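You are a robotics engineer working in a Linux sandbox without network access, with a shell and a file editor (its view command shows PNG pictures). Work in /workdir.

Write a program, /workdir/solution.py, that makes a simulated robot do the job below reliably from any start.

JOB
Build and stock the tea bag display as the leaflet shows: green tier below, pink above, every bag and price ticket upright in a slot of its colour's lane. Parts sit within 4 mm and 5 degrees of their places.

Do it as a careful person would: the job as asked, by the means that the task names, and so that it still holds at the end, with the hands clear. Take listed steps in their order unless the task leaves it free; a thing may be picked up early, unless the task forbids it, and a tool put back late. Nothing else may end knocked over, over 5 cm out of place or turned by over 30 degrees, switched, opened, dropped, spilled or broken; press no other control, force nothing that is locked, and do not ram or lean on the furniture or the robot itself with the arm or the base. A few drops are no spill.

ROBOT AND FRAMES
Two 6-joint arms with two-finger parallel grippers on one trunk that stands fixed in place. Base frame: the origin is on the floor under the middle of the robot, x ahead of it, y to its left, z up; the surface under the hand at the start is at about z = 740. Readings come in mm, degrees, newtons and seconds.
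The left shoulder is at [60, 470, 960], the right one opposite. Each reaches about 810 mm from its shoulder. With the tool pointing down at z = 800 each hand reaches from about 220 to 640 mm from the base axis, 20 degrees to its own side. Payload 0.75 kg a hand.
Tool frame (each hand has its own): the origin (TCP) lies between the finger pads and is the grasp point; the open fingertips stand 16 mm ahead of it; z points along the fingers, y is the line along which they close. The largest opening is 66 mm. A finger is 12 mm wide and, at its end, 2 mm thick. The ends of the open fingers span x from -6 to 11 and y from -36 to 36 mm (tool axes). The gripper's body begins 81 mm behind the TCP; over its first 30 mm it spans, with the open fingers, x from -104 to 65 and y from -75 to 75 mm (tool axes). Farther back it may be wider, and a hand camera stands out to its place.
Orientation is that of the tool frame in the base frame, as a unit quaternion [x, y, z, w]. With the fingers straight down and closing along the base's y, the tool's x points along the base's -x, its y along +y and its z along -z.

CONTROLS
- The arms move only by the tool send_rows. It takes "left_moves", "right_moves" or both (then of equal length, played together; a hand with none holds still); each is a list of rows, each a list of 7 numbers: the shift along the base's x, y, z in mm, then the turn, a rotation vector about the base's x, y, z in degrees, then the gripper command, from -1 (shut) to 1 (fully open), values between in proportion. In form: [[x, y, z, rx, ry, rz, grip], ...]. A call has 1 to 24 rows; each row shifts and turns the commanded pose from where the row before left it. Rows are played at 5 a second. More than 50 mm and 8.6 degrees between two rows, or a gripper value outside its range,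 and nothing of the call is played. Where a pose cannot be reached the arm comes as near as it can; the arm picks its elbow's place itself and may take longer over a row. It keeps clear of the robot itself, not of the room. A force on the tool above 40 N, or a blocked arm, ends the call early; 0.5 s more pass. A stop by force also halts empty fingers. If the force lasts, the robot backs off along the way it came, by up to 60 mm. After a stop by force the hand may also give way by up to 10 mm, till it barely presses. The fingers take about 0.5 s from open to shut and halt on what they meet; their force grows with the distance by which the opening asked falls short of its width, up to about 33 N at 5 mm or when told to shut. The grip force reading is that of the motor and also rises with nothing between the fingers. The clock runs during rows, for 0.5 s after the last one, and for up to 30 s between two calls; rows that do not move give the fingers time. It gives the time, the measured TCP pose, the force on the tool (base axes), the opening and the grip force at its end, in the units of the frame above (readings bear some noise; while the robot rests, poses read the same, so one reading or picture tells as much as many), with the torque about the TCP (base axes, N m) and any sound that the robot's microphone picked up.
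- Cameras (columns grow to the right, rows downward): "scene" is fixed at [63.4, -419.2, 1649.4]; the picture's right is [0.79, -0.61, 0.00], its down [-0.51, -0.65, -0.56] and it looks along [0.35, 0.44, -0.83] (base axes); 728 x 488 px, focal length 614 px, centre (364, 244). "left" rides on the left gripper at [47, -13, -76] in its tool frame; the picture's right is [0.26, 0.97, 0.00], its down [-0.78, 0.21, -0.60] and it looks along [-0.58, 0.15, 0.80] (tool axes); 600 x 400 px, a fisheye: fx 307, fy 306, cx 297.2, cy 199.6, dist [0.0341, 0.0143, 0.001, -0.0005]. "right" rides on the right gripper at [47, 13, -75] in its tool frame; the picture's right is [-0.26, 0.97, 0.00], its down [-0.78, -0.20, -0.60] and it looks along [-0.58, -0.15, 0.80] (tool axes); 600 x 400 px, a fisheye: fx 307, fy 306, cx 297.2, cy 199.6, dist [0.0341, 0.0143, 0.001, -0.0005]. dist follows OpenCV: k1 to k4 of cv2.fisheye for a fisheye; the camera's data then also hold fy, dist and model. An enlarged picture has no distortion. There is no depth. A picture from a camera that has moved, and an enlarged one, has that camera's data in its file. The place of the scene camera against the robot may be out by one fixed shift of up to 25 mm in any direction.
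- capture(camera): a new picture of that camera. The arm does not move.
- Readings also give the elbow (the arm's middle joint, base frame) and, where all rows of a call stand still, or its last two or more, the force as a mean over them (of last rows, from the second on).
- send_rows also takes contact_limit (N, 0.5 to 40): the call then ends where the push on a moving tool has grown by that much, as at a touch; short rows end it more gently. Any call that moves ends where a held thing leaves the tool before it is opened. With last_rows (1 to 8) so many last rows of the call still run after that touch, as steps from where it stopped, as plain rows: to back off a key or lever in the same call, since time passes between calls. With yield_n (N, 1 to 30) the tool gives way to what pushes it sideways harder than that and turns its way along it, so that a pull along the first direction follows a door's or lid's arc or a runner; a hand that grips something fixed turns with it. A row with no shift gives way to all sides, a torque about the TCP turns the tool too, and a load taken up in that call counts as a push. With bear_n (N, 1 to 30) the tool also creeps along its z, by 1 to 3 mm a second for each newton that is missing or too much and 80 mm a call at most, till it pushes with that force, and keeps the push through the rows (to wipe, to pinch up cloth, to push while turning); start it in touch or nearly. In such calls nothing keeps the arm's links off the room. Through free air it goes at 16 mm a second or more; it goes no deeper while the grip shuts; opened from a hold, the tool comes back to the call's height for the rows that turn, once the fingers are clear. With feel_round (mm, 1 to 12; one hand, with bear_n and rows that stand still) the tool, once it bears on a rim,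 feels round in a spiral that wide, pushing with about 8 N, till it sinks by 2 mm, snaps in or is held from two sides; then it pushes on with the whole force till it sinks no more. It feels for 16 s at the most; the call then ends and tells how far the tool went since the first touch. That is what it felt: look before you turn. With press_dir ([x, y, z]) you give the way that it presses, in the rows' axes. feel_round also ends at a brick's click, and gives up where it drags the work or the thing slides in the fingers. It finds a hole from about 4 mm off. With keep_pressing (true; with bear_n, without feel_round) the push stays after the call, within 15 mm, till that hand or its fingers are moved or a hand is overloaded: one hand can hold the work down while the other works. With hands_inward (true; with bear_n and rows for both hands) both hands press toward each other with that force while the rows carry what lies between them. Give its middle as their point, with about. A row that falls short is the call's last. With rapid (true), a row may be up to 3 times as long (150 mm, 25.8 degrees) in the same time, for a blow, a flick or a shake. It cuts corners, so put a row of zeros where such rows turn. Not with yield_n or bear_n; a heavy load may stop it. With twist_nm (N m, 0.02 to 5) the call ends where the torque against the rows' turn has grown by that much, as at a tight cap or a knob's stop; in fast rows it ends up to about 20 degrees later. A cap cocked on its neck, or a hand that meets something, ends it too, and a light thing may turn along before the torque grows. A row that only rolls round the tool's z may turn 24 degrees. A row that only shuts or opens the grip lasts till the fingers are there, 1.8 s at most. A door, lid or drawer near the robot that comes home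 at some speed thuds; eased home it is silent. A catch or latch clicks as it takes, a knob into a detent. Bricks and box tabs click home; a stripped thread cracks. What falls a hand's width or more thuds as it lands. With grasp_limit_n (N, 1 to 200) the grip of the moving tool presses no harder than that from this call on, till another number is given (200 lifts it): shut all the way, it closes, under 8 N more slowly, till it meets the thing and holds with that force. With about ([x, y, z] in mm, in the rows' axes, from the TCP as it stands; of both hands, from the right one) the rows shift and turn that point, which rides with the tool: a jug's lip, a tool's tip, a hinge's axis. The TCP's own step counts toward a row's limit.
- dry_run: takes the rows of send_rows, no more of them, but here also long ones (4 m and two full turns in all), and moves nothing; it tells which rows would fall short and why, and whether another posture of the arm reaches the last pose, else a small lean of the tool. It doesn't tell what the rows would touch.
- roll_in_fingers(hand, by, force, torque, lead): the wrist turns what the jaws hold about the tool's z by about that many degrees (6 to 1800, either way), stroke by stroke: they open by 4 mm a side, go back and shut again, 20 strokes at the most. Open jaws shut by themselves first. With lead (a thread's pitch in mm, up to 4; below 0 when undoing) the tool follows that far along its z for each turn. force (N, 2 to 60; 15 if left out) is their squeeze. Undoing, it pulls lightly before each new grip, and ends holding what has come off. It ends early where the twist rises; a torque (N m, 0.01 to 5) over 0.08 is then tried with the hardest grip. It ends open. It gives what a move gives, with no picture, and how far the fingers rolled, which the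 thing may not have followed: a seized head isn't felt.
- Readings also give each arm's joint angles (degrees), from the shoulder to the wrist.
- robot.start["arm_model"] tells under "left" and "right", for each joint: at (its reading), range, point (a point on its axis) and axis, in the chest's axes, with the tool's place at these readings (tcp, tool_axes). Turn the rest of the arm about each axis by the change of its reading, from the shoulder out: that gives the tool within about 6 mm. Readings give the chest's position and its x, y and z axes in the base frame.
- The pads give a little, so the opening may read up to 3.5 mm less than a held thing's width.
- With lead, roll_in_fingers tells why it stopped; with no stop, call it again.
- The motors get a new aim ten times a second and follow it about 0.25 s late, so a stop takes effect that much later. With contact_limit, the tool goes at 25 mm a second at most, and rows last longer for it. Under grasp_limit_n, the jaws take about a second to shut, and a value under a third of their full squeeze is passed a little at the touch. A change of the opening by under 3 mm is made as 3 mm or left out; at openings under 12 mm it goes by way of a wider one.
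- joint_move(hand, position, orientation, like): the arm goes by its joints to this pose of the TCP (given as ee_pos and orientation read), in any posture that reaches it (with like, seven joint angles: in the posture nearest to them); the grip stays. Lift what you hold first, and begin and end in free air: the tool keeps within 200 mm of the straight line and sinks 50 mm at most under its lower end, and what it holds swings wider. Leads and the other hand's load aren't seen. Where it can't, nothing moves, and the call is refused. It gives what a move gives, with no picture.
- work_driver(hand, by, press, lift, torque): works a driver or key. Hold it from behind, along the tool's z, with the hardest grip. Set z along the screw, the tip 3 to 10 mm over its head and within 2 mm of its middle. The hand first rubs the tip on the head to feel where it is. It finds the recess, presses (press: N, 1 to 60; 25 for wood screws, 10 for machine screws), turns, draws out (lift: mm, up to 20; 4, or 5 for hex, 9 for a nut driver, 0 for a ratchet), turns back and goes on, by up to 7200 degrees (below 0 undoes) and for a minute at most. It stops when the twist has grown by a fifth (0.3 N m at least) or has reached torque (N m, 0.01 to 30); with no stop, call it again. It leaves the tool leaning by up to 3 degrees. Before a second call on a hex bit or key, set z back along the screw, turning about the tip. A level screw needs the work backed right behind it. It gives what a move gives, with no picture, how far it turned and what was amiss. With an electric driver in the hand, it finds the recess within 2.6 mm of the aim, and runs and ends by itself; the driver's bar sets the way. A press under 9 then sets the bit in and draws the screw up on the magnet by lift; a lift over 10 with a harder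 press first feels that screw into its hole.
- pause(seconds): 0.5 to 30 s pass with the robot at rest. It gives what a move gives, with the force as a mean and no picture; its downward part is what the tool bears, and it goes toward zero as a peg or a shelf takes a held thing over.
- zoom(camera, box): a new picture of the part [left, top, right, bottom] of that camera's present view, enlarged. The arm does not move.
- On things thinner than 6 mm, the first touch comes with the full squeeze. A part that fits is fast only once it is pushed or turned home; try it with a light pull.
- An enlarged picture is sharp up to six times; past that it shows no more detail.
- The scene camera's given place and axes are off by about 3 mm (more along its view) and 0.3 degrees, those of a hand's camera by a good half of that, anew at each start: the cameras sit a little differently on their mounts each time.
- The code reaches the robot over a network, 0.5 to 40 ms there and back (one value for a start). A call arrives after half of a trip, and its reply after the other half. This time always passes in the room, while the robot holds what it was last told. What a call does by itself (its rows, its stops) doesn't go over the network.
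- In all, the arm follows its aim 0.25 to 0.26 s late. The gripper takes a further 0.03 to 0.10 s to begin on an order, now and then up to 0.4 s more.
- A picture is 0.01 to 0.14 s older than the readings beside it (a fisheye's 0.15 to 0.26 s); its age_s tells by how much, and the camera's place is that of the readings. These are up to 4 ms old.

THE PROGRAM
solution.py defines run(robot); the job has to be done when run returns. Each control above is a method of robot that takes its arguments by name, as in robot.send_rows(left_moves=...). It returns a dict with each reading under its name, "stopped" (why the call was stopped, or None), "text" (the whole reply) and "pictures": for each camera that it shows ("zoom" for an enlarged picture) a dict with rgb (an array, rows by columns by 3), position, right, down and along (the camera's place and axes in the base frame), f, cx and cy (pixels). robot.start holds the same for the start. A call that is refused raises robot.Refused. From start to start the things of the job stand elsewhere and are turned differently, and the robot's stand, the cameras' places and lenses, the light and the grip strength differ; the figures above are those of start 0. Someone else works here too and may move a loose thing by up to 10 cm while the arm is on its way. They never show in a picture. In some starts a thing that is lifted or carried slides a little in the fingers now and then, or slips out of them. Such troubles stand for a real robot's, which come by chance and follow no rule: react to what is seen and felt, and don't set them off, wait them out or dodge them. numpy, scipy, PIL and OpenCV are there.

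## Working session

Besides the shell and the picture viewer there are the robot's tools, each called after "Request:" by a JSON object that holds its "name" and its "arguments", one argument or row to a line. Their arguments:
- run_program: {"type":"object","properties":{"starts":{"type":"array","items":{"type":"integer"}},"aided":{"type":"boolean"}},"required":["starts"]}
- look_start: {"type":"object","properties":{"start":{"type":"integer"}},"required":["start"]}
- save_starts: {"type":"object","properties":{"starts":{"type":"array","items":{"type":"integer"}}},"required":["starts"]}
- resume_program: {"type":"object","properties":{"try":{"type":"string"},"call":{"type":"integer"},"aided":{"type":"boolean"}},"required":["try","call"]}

Start 0 reads:
time_s: 0.0
left_ee_pos: [322.9, 146.1, 1037.9]
left_orientation: [0.002, 1.0, 0.009, -0.006]
left_ft_force: [0.2, 0.1, -0.9]
left_torque: [0.03, 0.02, 0.01]
left_opening: 66.0
left_grip_force: 0.1
left_joint angles: [51.0, 12.2, 0.0, 78.4, 0.0, 90.7, 50.7]
left_elbow: [136.9, 376.0, 1241.1]
right_ee_pos: [336.0, -105.7, 999.4]
right_orientation: [-0.003, 1.0, -0.008, -0.007]
right_ft_force: [-0.4, -0.2, -1.0]
right_torque: [0.01, 0.03, -0.02]
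right_opening: 66.0
right_grip_force: 0.1
right_joint angles: [52.8, 20.7, 0.0, 73.2, 0.1, 87.4, 52.4]
right_elbow: [157.9, -341.0, 1220.1]
chest position: [0.1, -0.0, 960.0]
chest axes: [[1.0, 0.0, 0.0], [0.0, 1.0, 0.0], [0.0, 0.0, 1.0]]
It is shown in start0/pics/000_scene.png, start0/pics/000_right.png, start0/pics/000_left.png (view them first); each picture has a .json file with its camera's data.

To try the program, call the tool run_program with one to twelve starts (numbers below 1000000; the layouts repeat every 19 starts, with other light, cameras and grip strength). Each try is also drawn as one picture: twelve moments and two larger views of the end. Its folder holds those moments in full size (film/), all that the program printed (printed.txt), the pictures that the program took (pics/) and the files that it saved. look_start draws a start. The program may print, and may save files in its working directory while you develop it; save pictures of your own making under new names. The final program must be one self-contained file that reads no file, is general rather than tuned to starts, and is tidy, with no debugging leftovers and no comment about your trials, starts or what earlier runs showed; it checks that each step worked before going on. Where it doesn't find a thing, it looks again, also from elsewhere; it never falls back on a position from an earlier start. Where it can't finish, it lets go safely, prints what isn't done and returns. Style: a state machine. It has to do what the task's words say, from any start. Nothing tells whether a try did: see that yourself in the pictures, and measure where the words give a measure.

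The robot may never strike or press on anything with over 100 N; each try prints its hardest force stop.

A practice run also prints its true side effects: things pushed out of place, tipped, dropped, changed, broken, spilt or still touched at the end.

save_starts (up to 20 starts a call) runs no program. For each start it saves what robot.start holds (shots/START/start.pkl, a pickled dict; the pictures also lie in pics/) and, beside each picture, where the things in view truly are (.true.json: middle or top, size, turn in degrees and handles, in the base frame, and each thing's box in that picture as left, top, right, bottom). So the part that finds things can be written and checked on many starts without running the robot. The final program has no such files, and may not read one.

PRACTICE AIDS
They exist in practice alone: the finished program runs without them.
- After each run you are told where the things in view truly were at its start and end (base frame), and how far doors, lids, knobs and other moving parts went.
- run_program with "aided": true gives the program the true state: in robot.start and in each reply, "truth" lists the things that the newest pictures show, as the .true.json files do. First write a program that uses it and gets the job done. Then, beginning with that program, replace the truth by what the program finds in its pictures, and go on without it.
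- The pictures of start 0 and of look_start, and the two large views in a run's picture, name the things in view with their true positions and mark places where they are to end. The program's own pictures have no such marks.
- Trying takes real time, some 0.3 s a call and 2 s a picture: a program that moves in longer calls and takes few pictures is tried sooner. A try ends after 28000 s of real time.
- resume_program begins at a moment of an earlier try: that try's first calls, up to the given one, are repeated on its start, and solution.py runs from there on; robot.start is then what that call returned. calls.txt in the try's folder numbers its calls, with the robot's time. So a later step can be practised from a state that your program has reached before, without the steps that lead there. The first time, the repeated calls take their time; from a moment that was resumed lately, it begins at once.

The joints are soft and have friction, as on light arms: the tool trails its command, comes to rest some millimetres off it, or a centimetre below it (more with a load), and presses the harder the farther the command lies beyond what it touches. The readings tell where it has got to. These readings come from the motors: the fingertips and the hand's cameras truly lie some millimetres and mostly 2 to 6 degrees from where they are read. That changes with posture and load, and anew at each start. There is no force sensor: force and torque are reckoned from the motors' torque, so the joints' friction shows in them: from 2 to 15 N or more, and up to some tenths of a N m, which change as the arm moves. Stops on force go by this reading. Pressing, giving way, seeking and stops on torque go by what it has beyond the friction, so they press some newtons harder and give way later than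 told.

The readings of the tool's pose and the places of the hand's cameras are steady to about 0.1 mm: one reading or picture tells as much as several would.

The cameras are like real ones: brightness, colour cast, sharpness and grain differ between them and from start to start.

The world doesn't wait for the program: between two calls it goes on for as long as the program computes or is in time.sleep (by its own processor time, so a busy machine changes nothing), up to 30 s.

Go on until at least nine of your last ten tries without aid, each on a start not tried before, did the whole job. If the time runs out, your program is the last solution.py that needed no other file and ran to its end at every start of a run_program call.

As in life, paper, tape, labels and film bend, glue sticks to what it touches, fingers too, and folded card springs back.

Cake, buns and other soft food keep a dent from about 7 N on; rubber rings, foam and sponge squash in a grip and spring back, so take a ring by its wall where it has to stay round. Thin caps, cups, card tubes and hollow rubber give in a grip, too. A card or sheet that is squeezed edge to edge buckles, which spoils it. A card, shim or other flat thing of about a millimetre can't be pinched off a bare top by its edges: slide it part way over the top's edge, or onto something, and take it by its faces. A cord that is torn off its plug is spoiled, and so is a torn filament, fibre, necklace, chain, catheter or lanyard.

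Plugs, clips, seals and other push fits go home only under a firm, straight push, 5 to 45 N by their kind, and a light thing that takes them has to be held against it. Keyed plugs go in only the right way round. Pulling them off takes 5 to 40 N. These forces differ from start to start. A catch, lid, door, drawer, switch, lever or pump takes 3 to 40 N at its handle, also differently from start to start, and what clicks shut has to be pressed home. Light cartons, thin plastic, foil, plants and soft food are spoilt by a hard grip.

```bash
cd /workdir; ls -laR . | head -50; cat start0/pics/*.json
```

```text
.:
total 16
drwxr-xr-x  4 agent agent 4096 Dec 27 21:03 .
drwxr-xr-x 22 root  root  4096 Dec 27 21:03 ..
drwxr-xr-x  2 agent agent 4096 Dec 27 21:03 pics
drwxr-xr-x  3 agent agent 4096 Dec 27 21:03 start0

./pics:
total 8
drwxr-xr-x 2 agent agent 4096 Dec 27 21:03 .
drwxr-xr-x 4 agent agent 4096 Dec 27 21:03 ..

./start0:
total 12
drwxr-xr-x 3 agent agent 4096 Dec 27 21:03 .
drwxr-xr-x 4 agent agent 4096 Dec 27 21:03 ..
drwxr-xr-x 2 agent agent 4096 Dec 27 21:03 pics

./start0/pics:
total 1148
drwxr-xr-x 2 agent agent   4096 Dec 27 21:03 .
drwxr-xr-x 3 agent agent   4096 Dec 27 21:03 ..
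-rw-r--r-- 1 agent agent    268 Jan  1  1970 000_left.json
-rw-r--r-- 1 agent agent 370809 Jan  1  1970 000_left.png
-rw-r--r-- 1 agent agent    271 Jan  1  1970 000_right.json
-rw-r--r-- 1 agent agent 327110 Jan  1  1970 000_right.png
-rw-r--r-- 1 agent agent    195 Jan  1  1970 000_scene.json
-rw-r--r-- 1 agent agent 453673 Jan  1  1970 000_scene.png
{"position": [276.1, 131.9, 1114.0], "right": [-0.2528, 0.9673, 0.0192], "down": [0.7839, 0.1932, 0.59], "along": [0.5671, 0.1641, -0.8071], "f": 307.0, "cx": 297.2, "cy": 199.6, "fy": 306.0, "dist": [0.0341, 0.0143, 0.001, -0.0005], "model": "fisheye", "age_s": 0.19}{"position": [288.5, -92.2, 1075.1], "right": [0.2502, 0.968, -0.0204], "down": [0.7851, -0.1906, 0.5894], "along": [0.5666, -0.1634, -0.8076], "f": 307.0, "cx": 297.2, "cy": 199.6, "fy": 306.0, "dist": [0.0341, 0.0143, 0.001, -0.0005], "model": "fisheye", "age_s": 0.22}{"position": [63.4, -419.2, 1649.4], "right": [0.7897, -0.6134, 0.0], "down": [-0.507, -0.6527, -0.5629], "along": [0.3453, 0.4446, -0.8265], "f": 614.2, "cx": 364.0, "cy": 244.0, "age_s": 0.032}
```

View /workdir/start0/pics/000_scene.png

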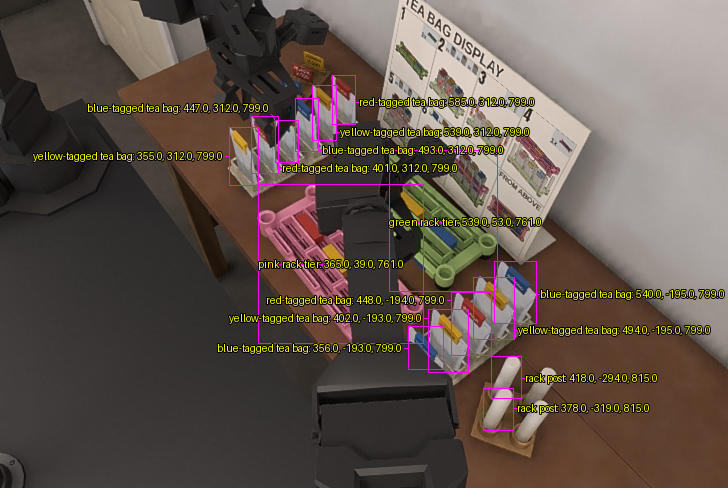

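View /workdir/start0/pics/000_right.png

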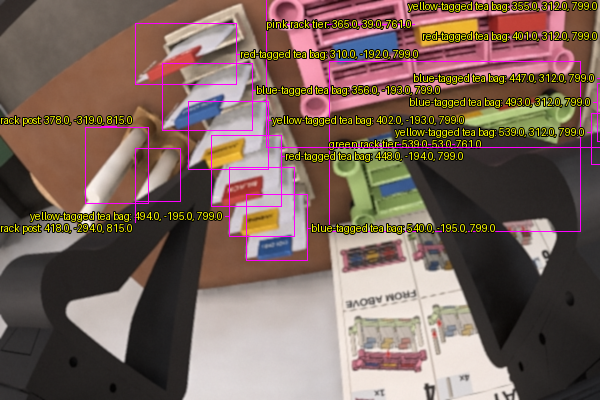

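View /workdir/start0/pics/000_left.png

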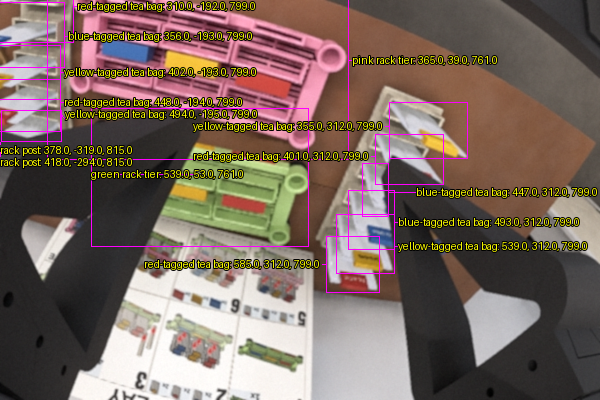

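Request:
{"name": "save_starts", "arguments": {
  "starts": [0,1,2,3,4,5,6,7,8,9,10,11,12,13,14,15,16,17,18]
}}

```text
shots/0: start.pkl, pics/000_scene.true.json, pics/000_right.true.json, pics/000_left.true.json
shots/1: start.pkl, pics/000_scene.true.json, pics/000_right.true.json, pics/000_left.true.json
shots/2: start.pkl, pics/000_scene.true.json, pics/000_right.true.json, pics/000_left.true.json
shots/3: start.pkl, pics/000_scene.true.json, pics/000_right.true.json, pics/000_left.true.json
shots/4: start.pkl, pics/000_scene.true.json, pics/000_right.true.json, pics/000_left.true.json
shots/5: start.pkl, pics/000_scene.true.json, pics/000_right.true.json, pics/000_left.true.json
shots/6: start.pkl, pics/000_scene.true.json, pics/000_right.true.json, pics/000_left.true.json
shots/7: start.pkl, pics/000_scene.true.json, pics/000_right.true.json, pics/000_left.true.json
shots/8: start.pkl, pics/000_scene.true.json, pics/000_right.true.json, pics/000_left.true.json
shots/9: start.pkl, pics/000_scene.true.json, pics/000_right.true.json, pics/000_left.true.json
shots/10: start.pkl, pics/000_scene.true.json, pics/000_right.true.json, pics/000_left.true.json
shots/11: start.pkl, pics/000_scene.true.json, pics/000_right.true.json, pics/000_left.true.json
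shots/12: start.pkl, pics/000_scene.true.json, pics/000_right.true.json, pics/000_left.true.json
shots/13: start.pkl, pics/000_scene.true.json, pics/000_right.true.json, pics/000_left.true.json
shots/14: start.pkl, pics/000_scene.true.json, pics/000_right.true.json, pics/000_left.true.json
shots/15: start.pkl, pics/000_scene.true.json, pics/000_right.true.json, pics/000_left.true.json
shots/16: start.pkl, pics/000_scene.true.json, pics/000_right.true.json, pics/000_left.true.json
shots/17: start.pkl, pics/000_scene.true.json, pics/000_right.true.json, pics/000_left.true.json
shots/18: start.pkl, pics/000_scene.true.json, pics/000_right.true.json, pics/000_left.true.json
```

```bash
cd /workdir; nproc; free -g; python3 -c "import cv2,scipy,numpy,sys;print(cv2.__version__,scipy.__version__,numpy.__version__,sys.version)"; pip list 2>/dev/null
```

```text
2
               total        used        free      shared  buff/cache   available
Mem:               3           0           3           0           0           3
Swap:              0           0           0
4.12.0 1.16.1 2.3.5 3.13.15 (main, Aug  5 2026, 12:25:43) [GCC 15.3.0]
```

```bash
cd /workdir; ls shots/0 shots/0/pics; cat shots/0/pics/000_scene.true.json; echo; python3 -c "
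import pickle,pprint
d=pickle.load(open('shots/0/start.pkl','rb'))
for k,v in d.items():
    if k=='pictures':
        for c,p in v.items(): print(c,{a:(b.shape if hasattr(b,'shape') and a=='rgb' else b) for a,b in p.items()})
    else: print(k,':',v)
"
```

```text
shots/0:
pics
start.pkl

shots/0/pics:
000_left.json
000_left.png
000_left.true.json
000_right.json
000_right.png
000_right.true.json
000_scene.json
000_scene.png
000_scene.true.json
{"time_s": 0.0, "things": [{"name": "green rack tier", "centre": [539.0, 53.0, 761.0], "size": [321.0, 131.0, 43.0], "yaw": -88.0, "tilt": 0, "foot_top_z": [740.0, 783.0], "box": [389, 150, 497, 291]}, {"name": "pink rack tier", "centre": [365.0, 39.0, 761.0], "size": [321.0, 131.0, 43.0], "yaw": -91.0, "tilt": 0, "foot_top_z": [740.0, 783.0], "box": [258, 184, 423, 343]}, {"name": "yellow-tagged tea bag", "centre": [355.0, 312.0, 799.0], "size": [72.0, 16.0, 107.0], "yaw": -90.0, "tilt": 0, "foot_top_z": [746.0, 853.0], "box": [229, 127, 258, 185]}, {"name": "red-tagged tea bag", "centre": [401.0, 312.0, 799.0], "size": [72.0, 16.0, 107.0], "yaw": -90.0, "tilt": 0, "foot_top_z": [746.0, 853.0], "box": [251, 116, 278, 173]}, {"name": "blue-tagged tea bag", "centre": [447.0, 312.0, 799.0], "size": [72.0, 16.0, 107.0], "yaw": -90.0, "tilt": 0, "foot_top_z": [746.0, 853.0], "box": [275, 120, 298, 162]}, {"name": "blue-tagged tea bag", "centre": [493.0, 312.0, 799.0], "size": [72.0, 16.0, 107.0], "yaw": -90.0, "tilt": 0, "foot_top_z": [746.0, 853.0], "box": [295, 98, 318, 151]}, {"name": "yellow-tagged tea bag", "centre": [539.0, 312.0, 799.0], "size": [72.0, 16.0, 107.0], "yaw": -90.0, "tilt": 0, "foot_top_z": [746.0, 853.0], "box": [312, 85, 336, 140]}, {"name": "red-tagged tea bag", "centre": [585.0, 312.0, 799.0], "size": [72.0,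 16.0, 107.0], "yaw": -90.0, "tilt": 0, "foot_top_z": [746.0, 853.0], "box": [332, 75, 355, 124]}, {"name": "red-tagged tea bag", "centre": [310.0, -192.0, 799.0], "size": [72.0, 16.0, 107.0], "yaw": -91.0, "tilt": 0, "foot_top_z": [746.0, 853.0]}, {"name": "blue-tagged tea bag", "centre": [356.0, -193.0, 799.0], "size": [72.0, 16.0, 107.0], "yaw": -91.0, "tilt": 0, "foot_top_z": [746.0, 853.0], "box": [408, 326, 443, 369]}, {"name": "yellow-tagged tea bag", "centre": [402.0, -193.0, 799.0], "size": [72.0, 16.0, 107.0], "yaw": -91.0, "tilt": 0, "foot_top_z": [746.0, 853.0], "box": [428, 309, 468, 372]}, {"name": "red-tagged tea bag", "centre": [448.0, -194.0, 799.0], "size": [72.0, 16.0, 107.0], "yaw": -91.0, "tilt": 0, "foot_top_z": [746.0, 853.0], "box": [451, 292, 491, 355]}, {"name": "yellow-tagged tea bag", "centre": [494.0, -195.0, 799.0], "size": [72.0, 16.0, 107.0], "yaw": -91.0, "tilt": 0, "foot_top_z": [746.0, 853.0], "box": [473, 277, 514, 339]}, {"name": "blue-tagged tea bag", "centre": [540.0, -195.0, 799.0], "size": [72.0, 16.0, 107.0], "yaw": -91.0, "tilt": 0, "foot_top_z": [746.0, 853.0], "box": [494, 261, 536, 323]}, {"name": "rack post", "centre": [378.0, -319.0, 815.0], "size": [20.0, 20.0, 135.0], "yaw": -58.0, "tilt": 0, "foot_top_z": [748.0, 883.0], "box": [483, 388, 513, 430]}, {"name": "rack post", "centre": [418.0, -294.0, 815.0], "size": [20.0, 20.0, 135.0], "yaw": -58.0, "tilt": 0, "foot_top_z": [748.0, 883.0], "box": [491, 356, 521, 398]}]}
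stopped : None
text : time_s: 0.0
left_ee_pos: [322.9, 146.1, 1037.9]
left_orientation: [0.002, 1.0, 0.009, -0.006]
left_ft_force: [0.2, 0.1, -0.9]
left_torque: [0.03, 0.02, 0.01]
left_opening: 66.0
left_grip_force: 0.1
left_joint angles: [51.0, 12.2, 0.0, 78.4, 0.0, 90.7, 50.7]
left_elbow: [136.9, 376.0, 1241.1]
right_ee_pos: [336.0, -105.7, 999.4]
right_orientation: [-0.003, 1.0, -0.008, -0.007]
right_ft_force: [-0.4, -0.2, -1.0]
right_torque: [0.01, 0.03, -0.02]
right_opening: 66.0
right_grip_force: 0.1
right_joint angles: [52.8, 20.7, 0.0, 73.2, 0.1, 87.4, 52.4]
right_elbow: [157.9, -341.0, 1220.1]
chest position: [0.1, -0.0, 960.0]
chest axes: [[1.0, 0.0, 0.0], [0.0, 1.0, 0.0], [0.0, 0.0, 1.0]]
time_s : 0.0
left_ee_pos : [322.9, 146.1, 1037.9]
left_orientation : [0.002, 1.0, 0.009, -0.006]
left_ft_force : [0.2, 0.1, -0.9]
left_torque : [0.03, 0.02, 0.01]
left_opening : 66.0
left_grip_force : 0.1
left_joint angles : [51.0, 12.2, 0.0, 78.4, 0.0, 90.7, 50.7]
left_elbow : [136.9, 376.0, 1241.1]
right_ee_pos : [336.0, -105.7, 999.4]
right_orientation : [-0.003, 1.0, -0.008, -0.007]
right_ft_force : [-0.4, -0.2, -1.0]
right_torque : [0.01, 0.03, -0.02]
right_opening : 66.0
right_grip_force : 0.1
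right_joint angles : [52.8, 20.7, 0.0, 73.2, 0.1, 87.4, 52.4]
right_elbow : [157.9, -341.0, 1220.1]
chest position : [0.1, -0.0, 960.0]
chest axes : [[1.0, 0.0, 0.0], [0.0, 1.0, 0.0], [0.0, 0.0, 1.0]]
scene {'position': array([  63.4, -419.2, 1649.4]), 'right': array([ 0.7897, -0.6134,  0.    ]), 'down': array([-0.507 , -0.6527, -0.5629]), 'along': array([ 0.3453,  0.4446, -0.8265]), 'f': 614.2, 'cx': 364.0, 'cy': 244.0, 'age_s': 0.032, 'rgb': (488, 728, 3)}
right {'position': array([ 288.5,  -92.2, 1075.1]), 'right': array([ 0.2502,  0.968 , -0.0204]), 'down': array([ 0.7851, -0.1906,  0.5894]), 'along': array([ 0.5666, -0.1634, -0.8076]), 'f': 307.0, 'cx': 297.2, 'cy': 199.6, 'fy': 306.0, 'dist': array([ 0.0341,  0.0143,  0.001 , -0.0005]), 'model': 'fisheye', 'age_s': 0.22, 'rgb': (400, 600, 3)}
left {'position': array([ 276.1,  131.9, 1114. ]), 'right': array([-0.2528,  0.9673,  0.0192]), 'down': array([0.7839, 0.1932, 0.59  ]), 'along': array([ 0.5671,  0.1641, -0.8071]), 'f': 307.0, 'cx': 297.2, 'cy': 199.6, 'fy': 306.0, 'dist': array([ 0.0341,  0.0143,  0.001 , -0.0005]), 'model': 'fisheye', 'age_s': 0.19, 'rgb': (400, 600, 3)}
arm_model : {'left': {'at': [50.96, 12.18, 0.0, 78.41, 0.0, 90.67, 50.73], 'range': [[-175.0, 175.0], [-104.0, 70.0], [0.0, 0.0], [2.0, 178.0], [-175.0, 175.0], [-105.0, 126.0], [-175.0, 175.0]], 'point': [[60.0, 470.0, -48.0], [60.0, 470.0, 0.0], [60.0, 470.0, 0.0], [136.5, 375.6, 280.7], [262.5, 220.3, 278.6], [325.5, 142.6, 277.6], [324.0, 144.4, 172.9]], 'axis': [[0.0, 0.0, -1.0], [0.7767, 0.6299, 0.0], [0.0, 0.0, 0.0], [0.7767, 0.6299, 0.0], [-0.6299, 0.7766, 0.0102], [0.7767, 0.6299, 0.0001], [0.0138, -0.0171, 0.9998]], 'slides': [False, False, False, False, False, False, False], 'tcp': [322.8, 146.1, 77.9], 'tool_axes': [[-0.9999, 0.0031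, 0.0131], [0.0033, 0.9998, 0.0171], [-0.013, 0.0171, -0.9998]]}, 'right': {'at': [52.81, 20.71, 0.0, 73.21, 0.12, 87.36, 52.41], 'range': [[-175.0, 175.0], [-104.0, 70.0], [0.0, 0.0], [2.0, 178.0], [-175.0, 175.0], [-105.0, 126.0], [-175.0, 175.0]], 'point': [[60.0, -470.0, -48.1], [60.0, -470.0, 0.0], [60.0, -470.0, 0.0], [157.8, -341.1, 259.6], [278.4, -182.1, 245.9], [338.7, -102.7, 239.1], [337.1, -104.4, 134.4]], 'axis': [[0.0, 0.0, 1.0], [-0.7967, 0.6044, 0.0], [0.0, 0.0, 0.0], [-0.7967, 0.6044, 0.0], [0.603, 0.7948, -0.0683], [-0.7966, 0.6045, 0.002], [-0.015, -0.0165, -0.9998]], 'slides': [False, False, False, False, False, False, False], 'tcp': [335.8, -106.0, 39.4], 'tool_axes': [[-0.9999, -0.006, 0.0143], [-0.0062, 0.9998, -0.0164], [-0.0142, -0.0165, -0.9998]]}}
```

View /workdir/shots/0/pics/000_scene.png

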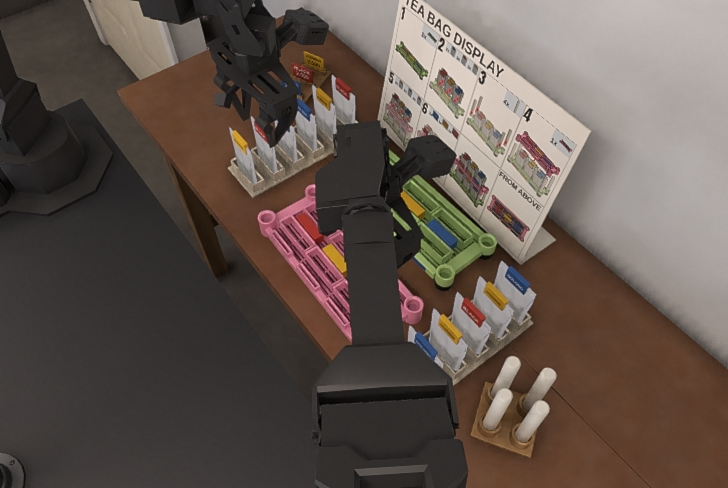

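```bash
cd /workdir; python3 -c "
from PIL import Image
for k in range(0,19,6):
    ims=[Image.open(f'shots/{i}/pics/000_scene.png') for i in range(k,min(k+6,19))]
    M=Image.new('RGB',(728*2,488*3))
    for j,im in enumerate(ims): M.paste(im,(728*(j%2),488*(j//2)))
    M.save(f'pics/m{k}.png')
"
python3 -c "
import json
for i in range(19):
    seen={}
    for c in ['scene','left','right']:
        for t in json.load(open(f'shots/{i}/pics/000_{c}.true.json'))['things']:
            seen[(t['name'],tuple(t['centre']))]=t
    print('---',i)
    for k,t in seen.items():
        if 'tea bag' in t['name'] and 'ticket' not in t['name']: continue
        print('  ',t['name'],t['centre'],t['size'],t['yaw'],t['foot_top_z'])
    print('   bags',[(t['name'][0],t['centre'][:2],t['yaw']) for t in seen.values() if 'tea bag' in t['name']])
" | sed 's/\.0//g'
```

```text
--- 0
   green rack tier [539, 53, 761] [321, 131, 43] -88 [740, 783]
   pink rack tier [365, 39, 761] [321, 131, 43] -91 [740, 783]
   rack post [378, -319, 815] [20, 20, 135] -58 [748, 883]
   rack post [418, -294, 815] [20, 20, 135] -58 [748, 883]
   bags [('y', [355, 312], -90), ('r', [401, 312], -90), ('b', [447, 312], -90), ('b', [493, 312], -90), ('y', [539, 312], -90), ('r', [585, 312], -90), ('r', [310, -192], -91), ('b', [356, -193], -91), ('y', [402, -193], -91), ('r', [448, -194], -91), ('y', [494, -195], -91), ('b', [540, -195], -91)]
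--- 1
   green rack tier [531, -35, 761] [321, 131, 43] -85 [740, 783]
   pink rack tier [352, -31, 761] [321, 131, 43] -90 [740, 783]
   rack post [564, -415, 815] [20, 20, 135] -99 [748, 883]
   rack post [612, -422, 815] [20, 20, 135] -99 [748, 883]
   bags [('y', [325, 200], -86), ('r', [371, 204], -86), ('b', [417, 207], -86), ('b', [463, 211], -86), ('y', [509, 214], -86), ('r', [555, 218], -86), ('r', [348, -289], -89), ('b', [394, -288], -89), ('y', [440, -287], -89), ('r', [486, -286], -89), ('y', [532, -285], -89), ('b', [578, -284], -89)]
--- 2
   green rack tier [538, -13, 761] [321, 131, 43] -87 [740, 783]
   pink rack tier [362, -2, 761] [321, 131, 43] -86 [740, 783]
   rack post [441, -345, 815] [20, 20, 135] -89 [748, 883]
   rack post [489, -345, 815] [20, 20, 135] -89 [748, 883]
   bags [('y', [333, 260], -93), ('r', [379, 257], -93), ('b', [425, 255], -93), ('b', [471, 253], -93), ('y', [517, 251], -93), ('r', [563, 249], -93), ('r', [361, -252], -88), ('b', [407, -251], -88), ('y', [453, -249], -88), ('r', [499, -248], -88), ('y', [545, -246], -88), ('b', [591, -245], -88)]
--- 3
   green rack tier [570, -67, 761] [321, 131, 43] -89 [740, 783]
   pink rack tier [409, -41, 761] [321, 131, 43] -92 [740, 783]
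   rack post [592, -436, 815] [20, 20, 135] -98 [748, 883]
   rack post [640, -442, 815] [20, 20, 135] -98 [748, 883]
   bags [('y', [391, 195], -87), ('r', [437, 198], -87), ('b', [483, 200], -87), ('b', [529, 203], -87), ('y', [575, 205], -87), ('r', [621, 208], -87), ('r', [375, -300], -89), ('b', [421, -299], -89), ('y', [467, -297], -89), ('r', [513, -296], -89), ('y', [559, -295], -89), ('b', [605, -294], -89)]
--- 4
   green rack tier [535, -50, 761] [321, 131, 43] -90 [740, 783]
   pink rack tier [376, -46, 761] [321, 131, 43] -90 [740, 783]
   rack post [369, -384, 815] [20, 20, 135] -112 [748, 883]
   rack post [414, -402, 815] [20, 20, 135] -112 [748, 883]
   bags [('y', [324, 211], -97), ('r', [370, 205], -97), ('b', [416, 200], -97), ('b', [461, 195], -97), ('y', [507, 189], -97), ('r', [553, 184], -97), ('r', [309, -273], -91), ('b', [355, -273], -91), ('y', [401, -274], -91), ('r', [447, -275], -91), ('y', [493, -276], -91), ('b', [539, -277], -91)]
--- 5
   green rack tier [535, 50, 761] [321, 131, 43] -90 [740, 783]
   pink rack tier [380, 49, 761] [321, 131, 43] -90 [740, 783]
   rack post [486, -332, 815] [20, 20, 135] -83 [748, 883]
   rack post [533, -327, 815] [20, 20, 135] -83 [748, 883]
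   bags [('y', [313, 313], -93), ('r', [359, 311], -93), ('b', [405, 308], -93), ('b', [451, 306], -93), ('y', [497, 303], -93), ('r', [543, 300], -93), ('r', [309, -191], -87), ('b', [355, -188], -87), ('y', [401, -186], -87), ('r', [447, -183], -87), ('y', [493, -181], -87), ('b', [539, -178], -87)]
--- 6
   green rack tier [530, -40, 761] [321, 131, 43] -93 [740, 783]
   pink rack tier [360, -30, 761] [321, 131, 43] -93 [740, 783]
   rack post [520, -394, 815] [20, 20, 135] -84 [748, 883]
   rack post [568, -389, 815] [20, 20, 135] -84 [748, 883]
   bags [('y', [403, 197], -87), ('r', [449, 200], -87), ('b', [495, 203], -87), ('b', [541, 206], -87), ('y', [587, 208], -87), ('r', [633, 211], -87), ('r', [358, -293], -92), ('b', [404, -295], -92), ('y', [450, -297], -92), ('r', [496, -298], -92), ('y', [542, -300], -92), ('b', [588, -302], -92)]
--- 7
   green rack tier [539, 97, 761] [321, 131, 43] -99 [740, 783]
   pink rack tier [353, 85, 761] [321, 131, 43] -87 [740, 783]
   rack post [467, -280, 815] [20, 20, 135] -87 [748, 883]
   rack post [515, -278, 815] [20, 20, 135] -87 [748, 883]
   bags [('y', [310, 355], -96), ('r', [356, 351], -96), ('b', [402, 346], -96), ('b', [448, 341], -96), ('y', [494, 337], -96), ('r', [539, 332], -96), ('r', [330, -145], -90), ('b', [376, -145], -90), ('y', [422, -145], -90), ('r', [468, -145], -90), ('y', [514, -145], -90), ('b', [560, -145], -90)]
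--- 8
   green rack tier [535, 0, 761] [321, 131, 43] -90 [740, 783]
   pink rack tier [362, -1, 761] [321, 131, 43] -96 [740, 783]
   rack post [485, -399, 815] [20, 20, 135] -88 [748, 883]
   rack post [533, -397, 815] [20, 20, 135] -88 [748, 883]
   bags [('y', [350, 233], -83), ('r', [396, 239], -83), ('b', [441, 245], -83), ('b', [487, 251], -83), ('y', [532, 256], -83), ('r', [578, 262], -83), ('r', [321, -232], -97), ('b', [367, -237], -97), ('y', [413, -243], -97), ('r', [458, -248], -97), ('y', [504, -253], -97), ('b', [550, -259], -97)]
--- 9
   green rack tier [529, 71, 761] [321, 131, 43] -90 [740, 783]
   pink rack tier [367, 70, 761] [321, 131, 43] -85 [740, 783]
   rack post [431, -339, 815] [20, 20, 135] -77 [748, 883]
   rack post [478, -329, 815] [20, 20, 135] -77 [748, 883]
   bags [('y', [381, 312], -93), ('r', [427, 309], -93), ('b', [473, 307], -93), ('b', [519, 304], -93), ('y', [565, 302], -93), ('r', [611, 299], -93), ('r', [327, -191], -87), ('b', [373, -188], -87), ('y', [419, -186], -87), ('r', [465, -184], -87), ('y', [511, -182], -87), ('b', [557, -179], -87)]
--- 10
   green rack tier [584, -42, 761] [321, 131, 43] -87 [740, 783]
   pink rack tier [424, -50, 761] [321, 131, 43] -90 [740, 783]
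   rack post [547, -413, 815] [20, 20, 135] -114 [748, 883]
   rack post [591, -433, 815] [20, 20, 135] -114 [748, 883]
   bags [('y', [384, 187], -87), ('r', [430, 189], -87), ('b', [475, 192], -87), ('b', [521, 194], -87), ('y', [567, 196], -87), ('r', [613, 198], -87), ('r', [376, -308], -89), ('b', [422, -307], -89), ('y', [468, -306], -89), ('r', [514, -305], -89), ('y', [560, -303], -89), ('b', [606, -302], -89)]
--- 11
   green rack tier [535, 40, 761] [321, 131, 43] -85 [740, 783]
   pink rack tier [360, 28, 761] [321, 131, 43] -94 [740, 783]
   rack post [494, -314, 815] [20, 20, 135] -95 [748, 883]
   rack post [542, -318, 815] [20, 20, 135] -95 [748, 883]
   bags [('y', [328, 301], -92), ('r', [373, 299], -92), ('b', [419, 297], -92), ('b', [465, 295], -92), ('y', [511, 293], -92), ('r', [557, 292], -92), ('r', [298, -208], -91), ('b', [344, -209], -91), ('y', [390, -210], -91), ('r', [436, -211], -91), ('y', [482, -212], -91), ('b', [528, -213], -91)]
--- 12
   green rack tier [535, -50, 761] [321, 131, 43] -90 [740, 783]
   pink rack tier [370, -50, 761] [321, 131, 43] -90 [740, 783]
   rack post [372, -445, 815] [20, 20, 135] -50 [748, 883]
   rack post [409, -414, 815] [20, 20, 135] -50 [748, 883]
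   bags [('y', [310, 178], -82), ('r', [356, 185], -82), ('b', [401, 191], -82), ('b', [447, 198], -82), ('y', [492, 205], -82), ('r', [538, 211], -82), ('r', [312, -277], -93), ('b', [358, -280], -93), ('y', [404, -283], -93), ('r', [450, -285], -93), ('y', [496, -288], -93), ('b', [542, -291], -93)]
--- 13
   green rack tier [547, 12, 761] [321, 131, 43] -87 [740, 783]
   pink rack tier [374, 0, 761] [321, 131, 43] -88 [740, 783]
   rack post [428, -372, 815] [20, 20, 135] -119 [748, 883]
   rack post [470, -396, 815] [20, 20, 135] -119 [748, 883]
   bags [('y', [340, 247], -87), ('r', [386, 250], -87), ('b', [432, 253], -87), ('b', [478, 255], -87), ('y', [524, 258], -87), ('r', [570, 260], -87), ('r', [345, -252], -84), ('b', [391, -247], -84), ('y', [437, -242], -84), ('r', [483, -237], -84), ('y', [528, -232], -84), ('b', [574, -227], -84)]
--- 14
   green rack tier [574, 63, 761] [321, 131, 43] -90 [740, 783]
   pink rack tier [413, 53, 761] [321, 131, 43] -85 [740, 783]
   rack post [627, -313, 815] [20, 20, 135] -122 [748, 883]
   rack post [668, -339, 815] [20, 20, 135] -122 [748, 883]
   bags [('y', [345, 295], -90), ('r', [391, 295], -90), ('b', [437, 295], -90), ('b', [483, 295], -90), ('y', [529, 295], -90), ('r', [575, 295], -90), ('r', [353, -199], -90), ('b', [399, -199], -90), ('y', [445, -199], -90), ('r', [491, -198], -90), ('y', [537, -198], -90), ('b', [583, -198], -90)]
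--- 15
   green rack tier [522, -110, 761] [321, 131, 43] -91 [740, 783]
   pink rack tier [360, -104, 761] [321, 131, 43] -87 [740, 783]
   rack post [544, -485, 815] [20, 20, 135] -74 [748, 883]
   rack post [590, -472, 815] [20, 20, 135] -74 [748, 883]
   bags [('y', [348, 122], -89), ('r', [394, 123], -89), ('b', [440, 124], -89), ('b', [486, 124], -89), ('y', [532, 125], -89), ('r', [578, 126], -89), ('r', [316, -339], -94), ('b', [362, -343], -94), ('y', [407, -346], -94), ('r', [453, -349], -94), ('y', [499, -353], -94), ('b', [545, -356], -94)]
--- 16
   green rack tier [535, 3, 761] [321, 131, 43] -91 [740, 783]
   pink rack tier [372, 0, 761] [321, 131, 43] -86 [740, 783]
   rack post [498, -384, 815] [20, 20, 135] -58 [748, 883]
   rack post [539, -358, 815] [20, 20, 135] -58 [748, 883]
   bags [('y', [365, 239], -91), ('r', [411, 237], -91), ('b', [457, 236], -91), ('b', [503, 235], -91), ('y', [549, 234], -91), ('r', [595, 233], -91), ('r', [328, -257], -85), ('b', [374, -253], -85), ('y', [420, -249], -85), ('r', [466, -245], -85), ('y', [512, -241], -85), ('b', [557, -237], -85)]
--- 17
   green rack tier [535, 100, 761] [321, 131, 43] -90 [740, 783]
   pink rack tier [349, 103, 761] [321, 131, 43] -91 [740, 783]
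   rack post [382, -219, 815] [20, 20, 135] -116 [748, 883]
   rack post [425, -240, 815] [20, 20, 135] -116 [748, 883]
   bags [('y', [347, 347], -88), ('r', [393, 349], -88), ('b', [439, 350], -88), ('b', [485, 351], -88), ('y', [531, 352], -88), ('r', [577, 354], -88), ('r', [359, -125], -91), ('b', [405, -126], -91), ('y', [451, -126], -91), ('r', [497, -126], -91), ('y', [543, -127], -91), ('b', [589, -127], -91)]
--- 18
   green rack tier [539, -73, 761] [321, 131, 43] -97 [740, 783]
   pink rack tier [357, -78, 761] [321, 131, 43] -90 [740, 783]
   rack post [520, -438, 815] [20, 20, 135] -115 [748, 883]
   rack post [564, -458, 815] [20, 20, 135] -115 [748, 883]
   bags [('y', [332, 208], -88), ('r', [378, 210], -88), ('b', [424, 211], -88), ('b', [470, 212], -88), ('y', [516, 214], -88), ('r', [562, 215], -88), ('r', [338, -313], -89), ('b', [384, -312], -89), ('y', [430, -311], -89), ('r', [476, -310], -89), ('y', [522, -308], -89), ('b', [568, -307], -89)]
```

View /workdir/pics/m0.png

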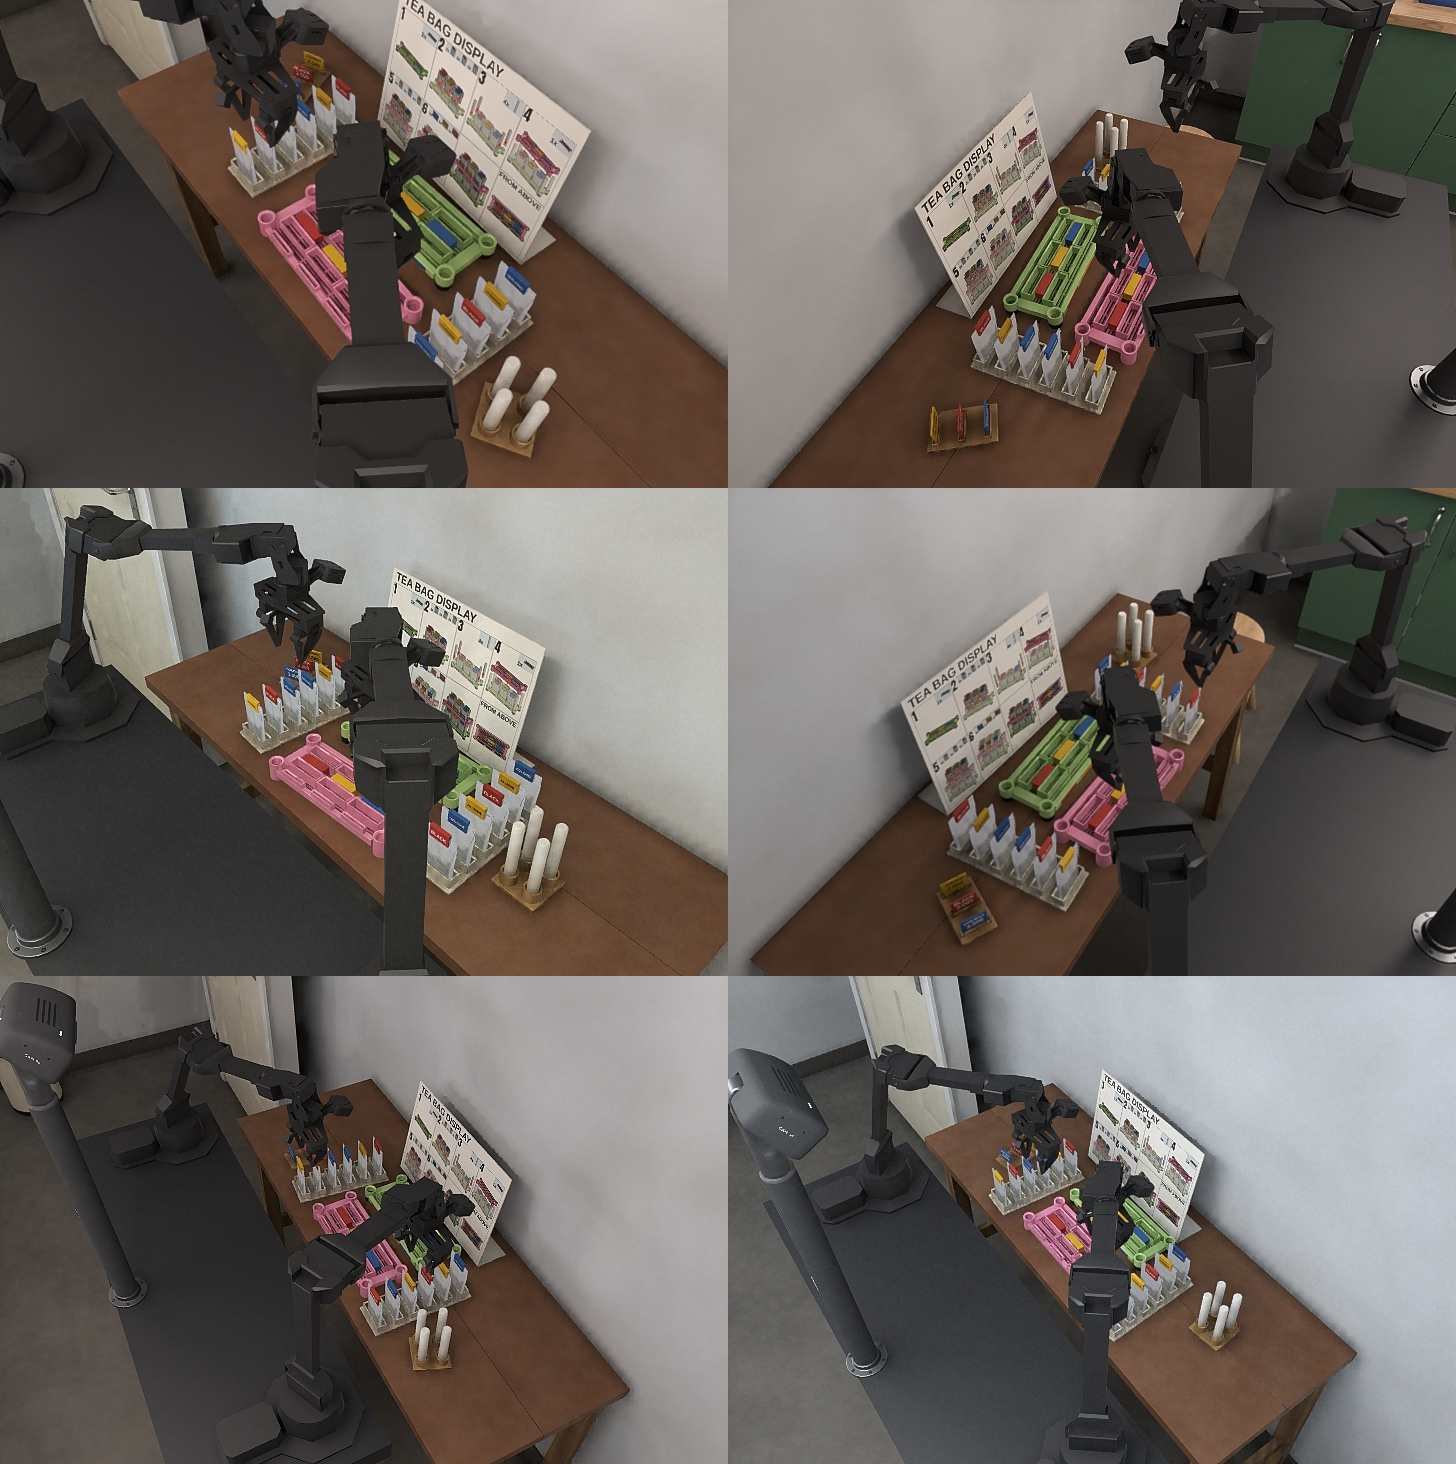

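```bash
cd /workdir; cat > solution.py <<'E'
import numpy as np, json
def run(robot):
    print(json.dumps(robot.start.get('truth'))[:6000])
    r=robot.send_rows(left_moves=[[0,30,5,0,0,0,1]]*10,right_moves=[[0,-35,8,0,0,0,1]]*10)
    print(r['text']); print(list(r.keys())); print(list(r['pictures'].keys()))
    r=robot.capture(camera='scene')
    print(r['text']); print(list(r.keys()))
    for box in ([370,0,600,270],[380,0,490,110],[440,50,550,160],[490,100,600,210],[370,70,470,170],[430,130,540,250],[380,140,510,300],[250,170,440,350],[470,345,570,465],[270,30,360,110],[400,250,550,390]):
        r=robot.zoom(camera='scene',box=box)
        print(r['text'], {k:v for k,v in r['pictures']['zoom'].items() if k!='rgb'}, r['pictures']['zoom']['rgb'].shape)
    print(json.dumps(r.get('truth')))
E
```

```text
(no output)
```

Request:
{"name": "run_program", "arguments": {
  "starts": [0],
  "aided": true
}}

```text
start 0: the program ran to its end; ended at 3 s after 13 calls; force stops 0; side effects: none; picture: runs/002_start0/film.png
truly, at the start (base frame, mm): green rack tier middle [539.0, 53.0, 761.0], turned -88.0 degrees; pink rack tier middle [365.0, 39.0, 761.0], turned -91.0 degrees; yellow-tagged tea bag middle [355.0, 312.0, 799.0], turned -90.0 degrees; red-tagged tea bag middle [401.0, 312.0, 799.0], turned -90.0 degrees; blue-tagged tea bag middle [447.0, 312.0, 799.0], turned -90.0 degrees; blue-tagged tea bag middle [493.0, 312.0, 799.0], turned -90.0 degrees; yellow-tagged tea bag middle [539.0, 312.0, 799.0], turned -90.0 degrees; red-tagged tea bag middle [585.0, 312.0, 799.0], turned -90.0 degrees; red-tagged tea bag middle [310.0, -192.0, 799.0], turned -91.0 degrees; blue-tagged tea bag middle [356.0, -193.0, 799.0], turned -91.0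 degrees; yellow-tagged tea bag middle [402.0, -193.0, 799.0], turned -91.0 degrees; red-tagged tea bag middle [448.0, -194.0, 799.0], turned -91.0 degrees; yellow-tagged tea bag middle [494.0, -195.0, 799.0], turned -91.0 degrees; blue-tagged tea bag middle [540.0, -195.0, 799.0], turned -91.0 degrees; rack post middle [378.0, -319.0, 815.0], turned -58.0 degrees; rack post middle [418.0, -294.0, 815.0], turned -58.0 degrees
truly, at the end (base frame, mm): green rack tier middle [539.0, 53.0, 761.0], turned -88.0 degrees; pink rack tier middle [365.0, 39.0, 761.0], turned -91.0 degrees; yellow-tagged tea bag middle [355.0, 312.0, 799.0], turned -90.0 degrees; red-tagged tea bag middle [401.0, 312.0, 799.0], turned -90.0 degrees; blue-tagged tea bag middle [447.0, 312.0, 799.0], turned -90.0 degrees; blue-tagged tea bag middle [493.0, 312.0, 799.0], turned -90.0 degrees; yellow-tagged tea bag middle [539.0, 312.0, 799.0], turned -90.0 degrees; red-tagged tea bag middle [585.0, 312.0, 799.0], turned -90.0 degrees; red-tagged tea bag middle [310.0, -192.0, 799.0], turned -91.0 degrees; blue-tagged tea bag middle [356.0, -193.0, 799.0], turned -91.0 degrees; yellow-tagged tea bag middle [402.0, -193.0, 799.0], turned -91.0 degrees; red-tagged tea bag middle [448.0, -194.0, 799.0], turned -91.0 degrees; yellow-tagged tea bag middle [494.0, -195.0, 799.0], turned -91.0 degrees; blue-tagged tea bag middle [540.0, -195.0, 799.0], turned -91.0 degrees; rack post middle [378.0, -319.0, 815.0], turned -58.0 degrees; rack post middle [418.0, -294.0, 815.0], turned -58.0 degrees
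, 'along': array([ 0.3453,  0.4446, -0.8265]), 'f': 2140.8, 'cx': -22.9, 'cy': -20.9, 'age_s': 0.018} (488, 728, 3)
[{"name": "green rack tier", "centre": [539.0, 53.0, 761.0], "size": [321.0, 131.0, 43.0], "yaw": -88.0, "tilt": 0, "foot_top_z": [740.0, 783.0]}, {"name": "pink rack tier", "centre": [365.0, 39.0, 761.0], "size": [321.0, 131.0, 43.0], "yaw": -91.0, "tilt": 0, "foot_top_z": [740.0, 783.0]}, {"name": "yellow-tagged tea bag", "centre": [355.0, 312.0, 799.0], "size": [72.0, 16.0, 107.0], "yaw": -90.0, "tilt": 0, "foot_top_z": [746.0, 853.0]}, {"name": "red-tagged tea bag", "centre": [401.0, 312.0, 799.0], "size": [72.0, 16.0, 107.0], "yaw": -90.0, "tilt": 0, "foot_top_z": [746.0, 853.0]}, {"name": "blue-tagged tea bag", "centre": [447.0, 312.0, 799.0], "size": [72.0, 16.0, 107.0], "yaw": -90.0, "tilt": 0, "foot_top_z": [746.0, 853.0]}, {"name": "blue-tagged tea bag", "centre": [493.0, 312.0, 799.0], "size": [72.0, 16.0, 107.0], "yaw": -90.0, "tilt": 0, "foot_top_z": [746.0, 853.0]}, {"name": "yellow-tagged tea bag", "centre": [539.0, 312.0, 799.0], "size": [72.0, 16.0, 107.0], "yaw": -90.0, "tilt": 0, "foot_top_z": [746.0, 853.0]}, {"name": "red-tagged tea bag", "centre": [585.0, 312.0, 799.0], "size": [72.0, 16.0, 107.0], "yaw": -90.0, "tilt": 0, "foot_top_z": [746.0, 853.0]}, {"name": "red-tagged tea bag", "centre": [310.0, -192.0, 799.0], "size": [72.0, 16.0, 107.0], "yaw": -91.0, "tilt": 0, "foot_top_z": [746.0, 853.0]}, {"name": "blue-tagged tea bag", "centre": [356.0, -193.0, 799.0], "size": [72.0, 16.0, 107.0], "yaw": -91.0, "tilt": 0, "foot_top_z": [746.0, 853.0]}, {"name": "yellow-tagged tea bag", "centre": [402.0, -193.0, 799.0], "size": [72.0, 16.0, 107.0], "yaw": -91.0, "tilt": 0, "foot_top_z": [746.0, 853.0]}, {"name": "red-tagged tea bag", "centre":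 [448.0, -194.0, 799.0], "size": [72.0, 16.0, 107.0], "yaw": -91.0, "tilt": 0, "foot_top_z": [746.0, 853.0]}, {"name": "yellow-tagged tea bag", "centre": [494.0, -195.0, 799.0], "size": [72.0, 16.0, 107.0], "yaw": -91.0, "tilt": 0, "foot_top_z": [746.0, 853.0]}, {"name": "blue-tagged tea bag", "centre": [540.0, -195.0, 799.0], "size": [72.0, 16.0, 107.0], "yaw": -91.0, "tilt": 0, "foot_top_z": [746.0, 853.0]}, {"name": "rack post", "centre": [378.0, -319.0, 815.0], "size": [20.0, 20.0, 135.0], "yaw": -58.0, "tilt": 0, "foot_top_z": [748.0, 883.0]}, {"name": "rack post", "centre": [418.0, -294.0, 815.0], "size": [20.0, 20.0, 135.0], "yaw": -58.0, "tilt": 0, "foot_top_z": [748.0, 883.0]}]
```

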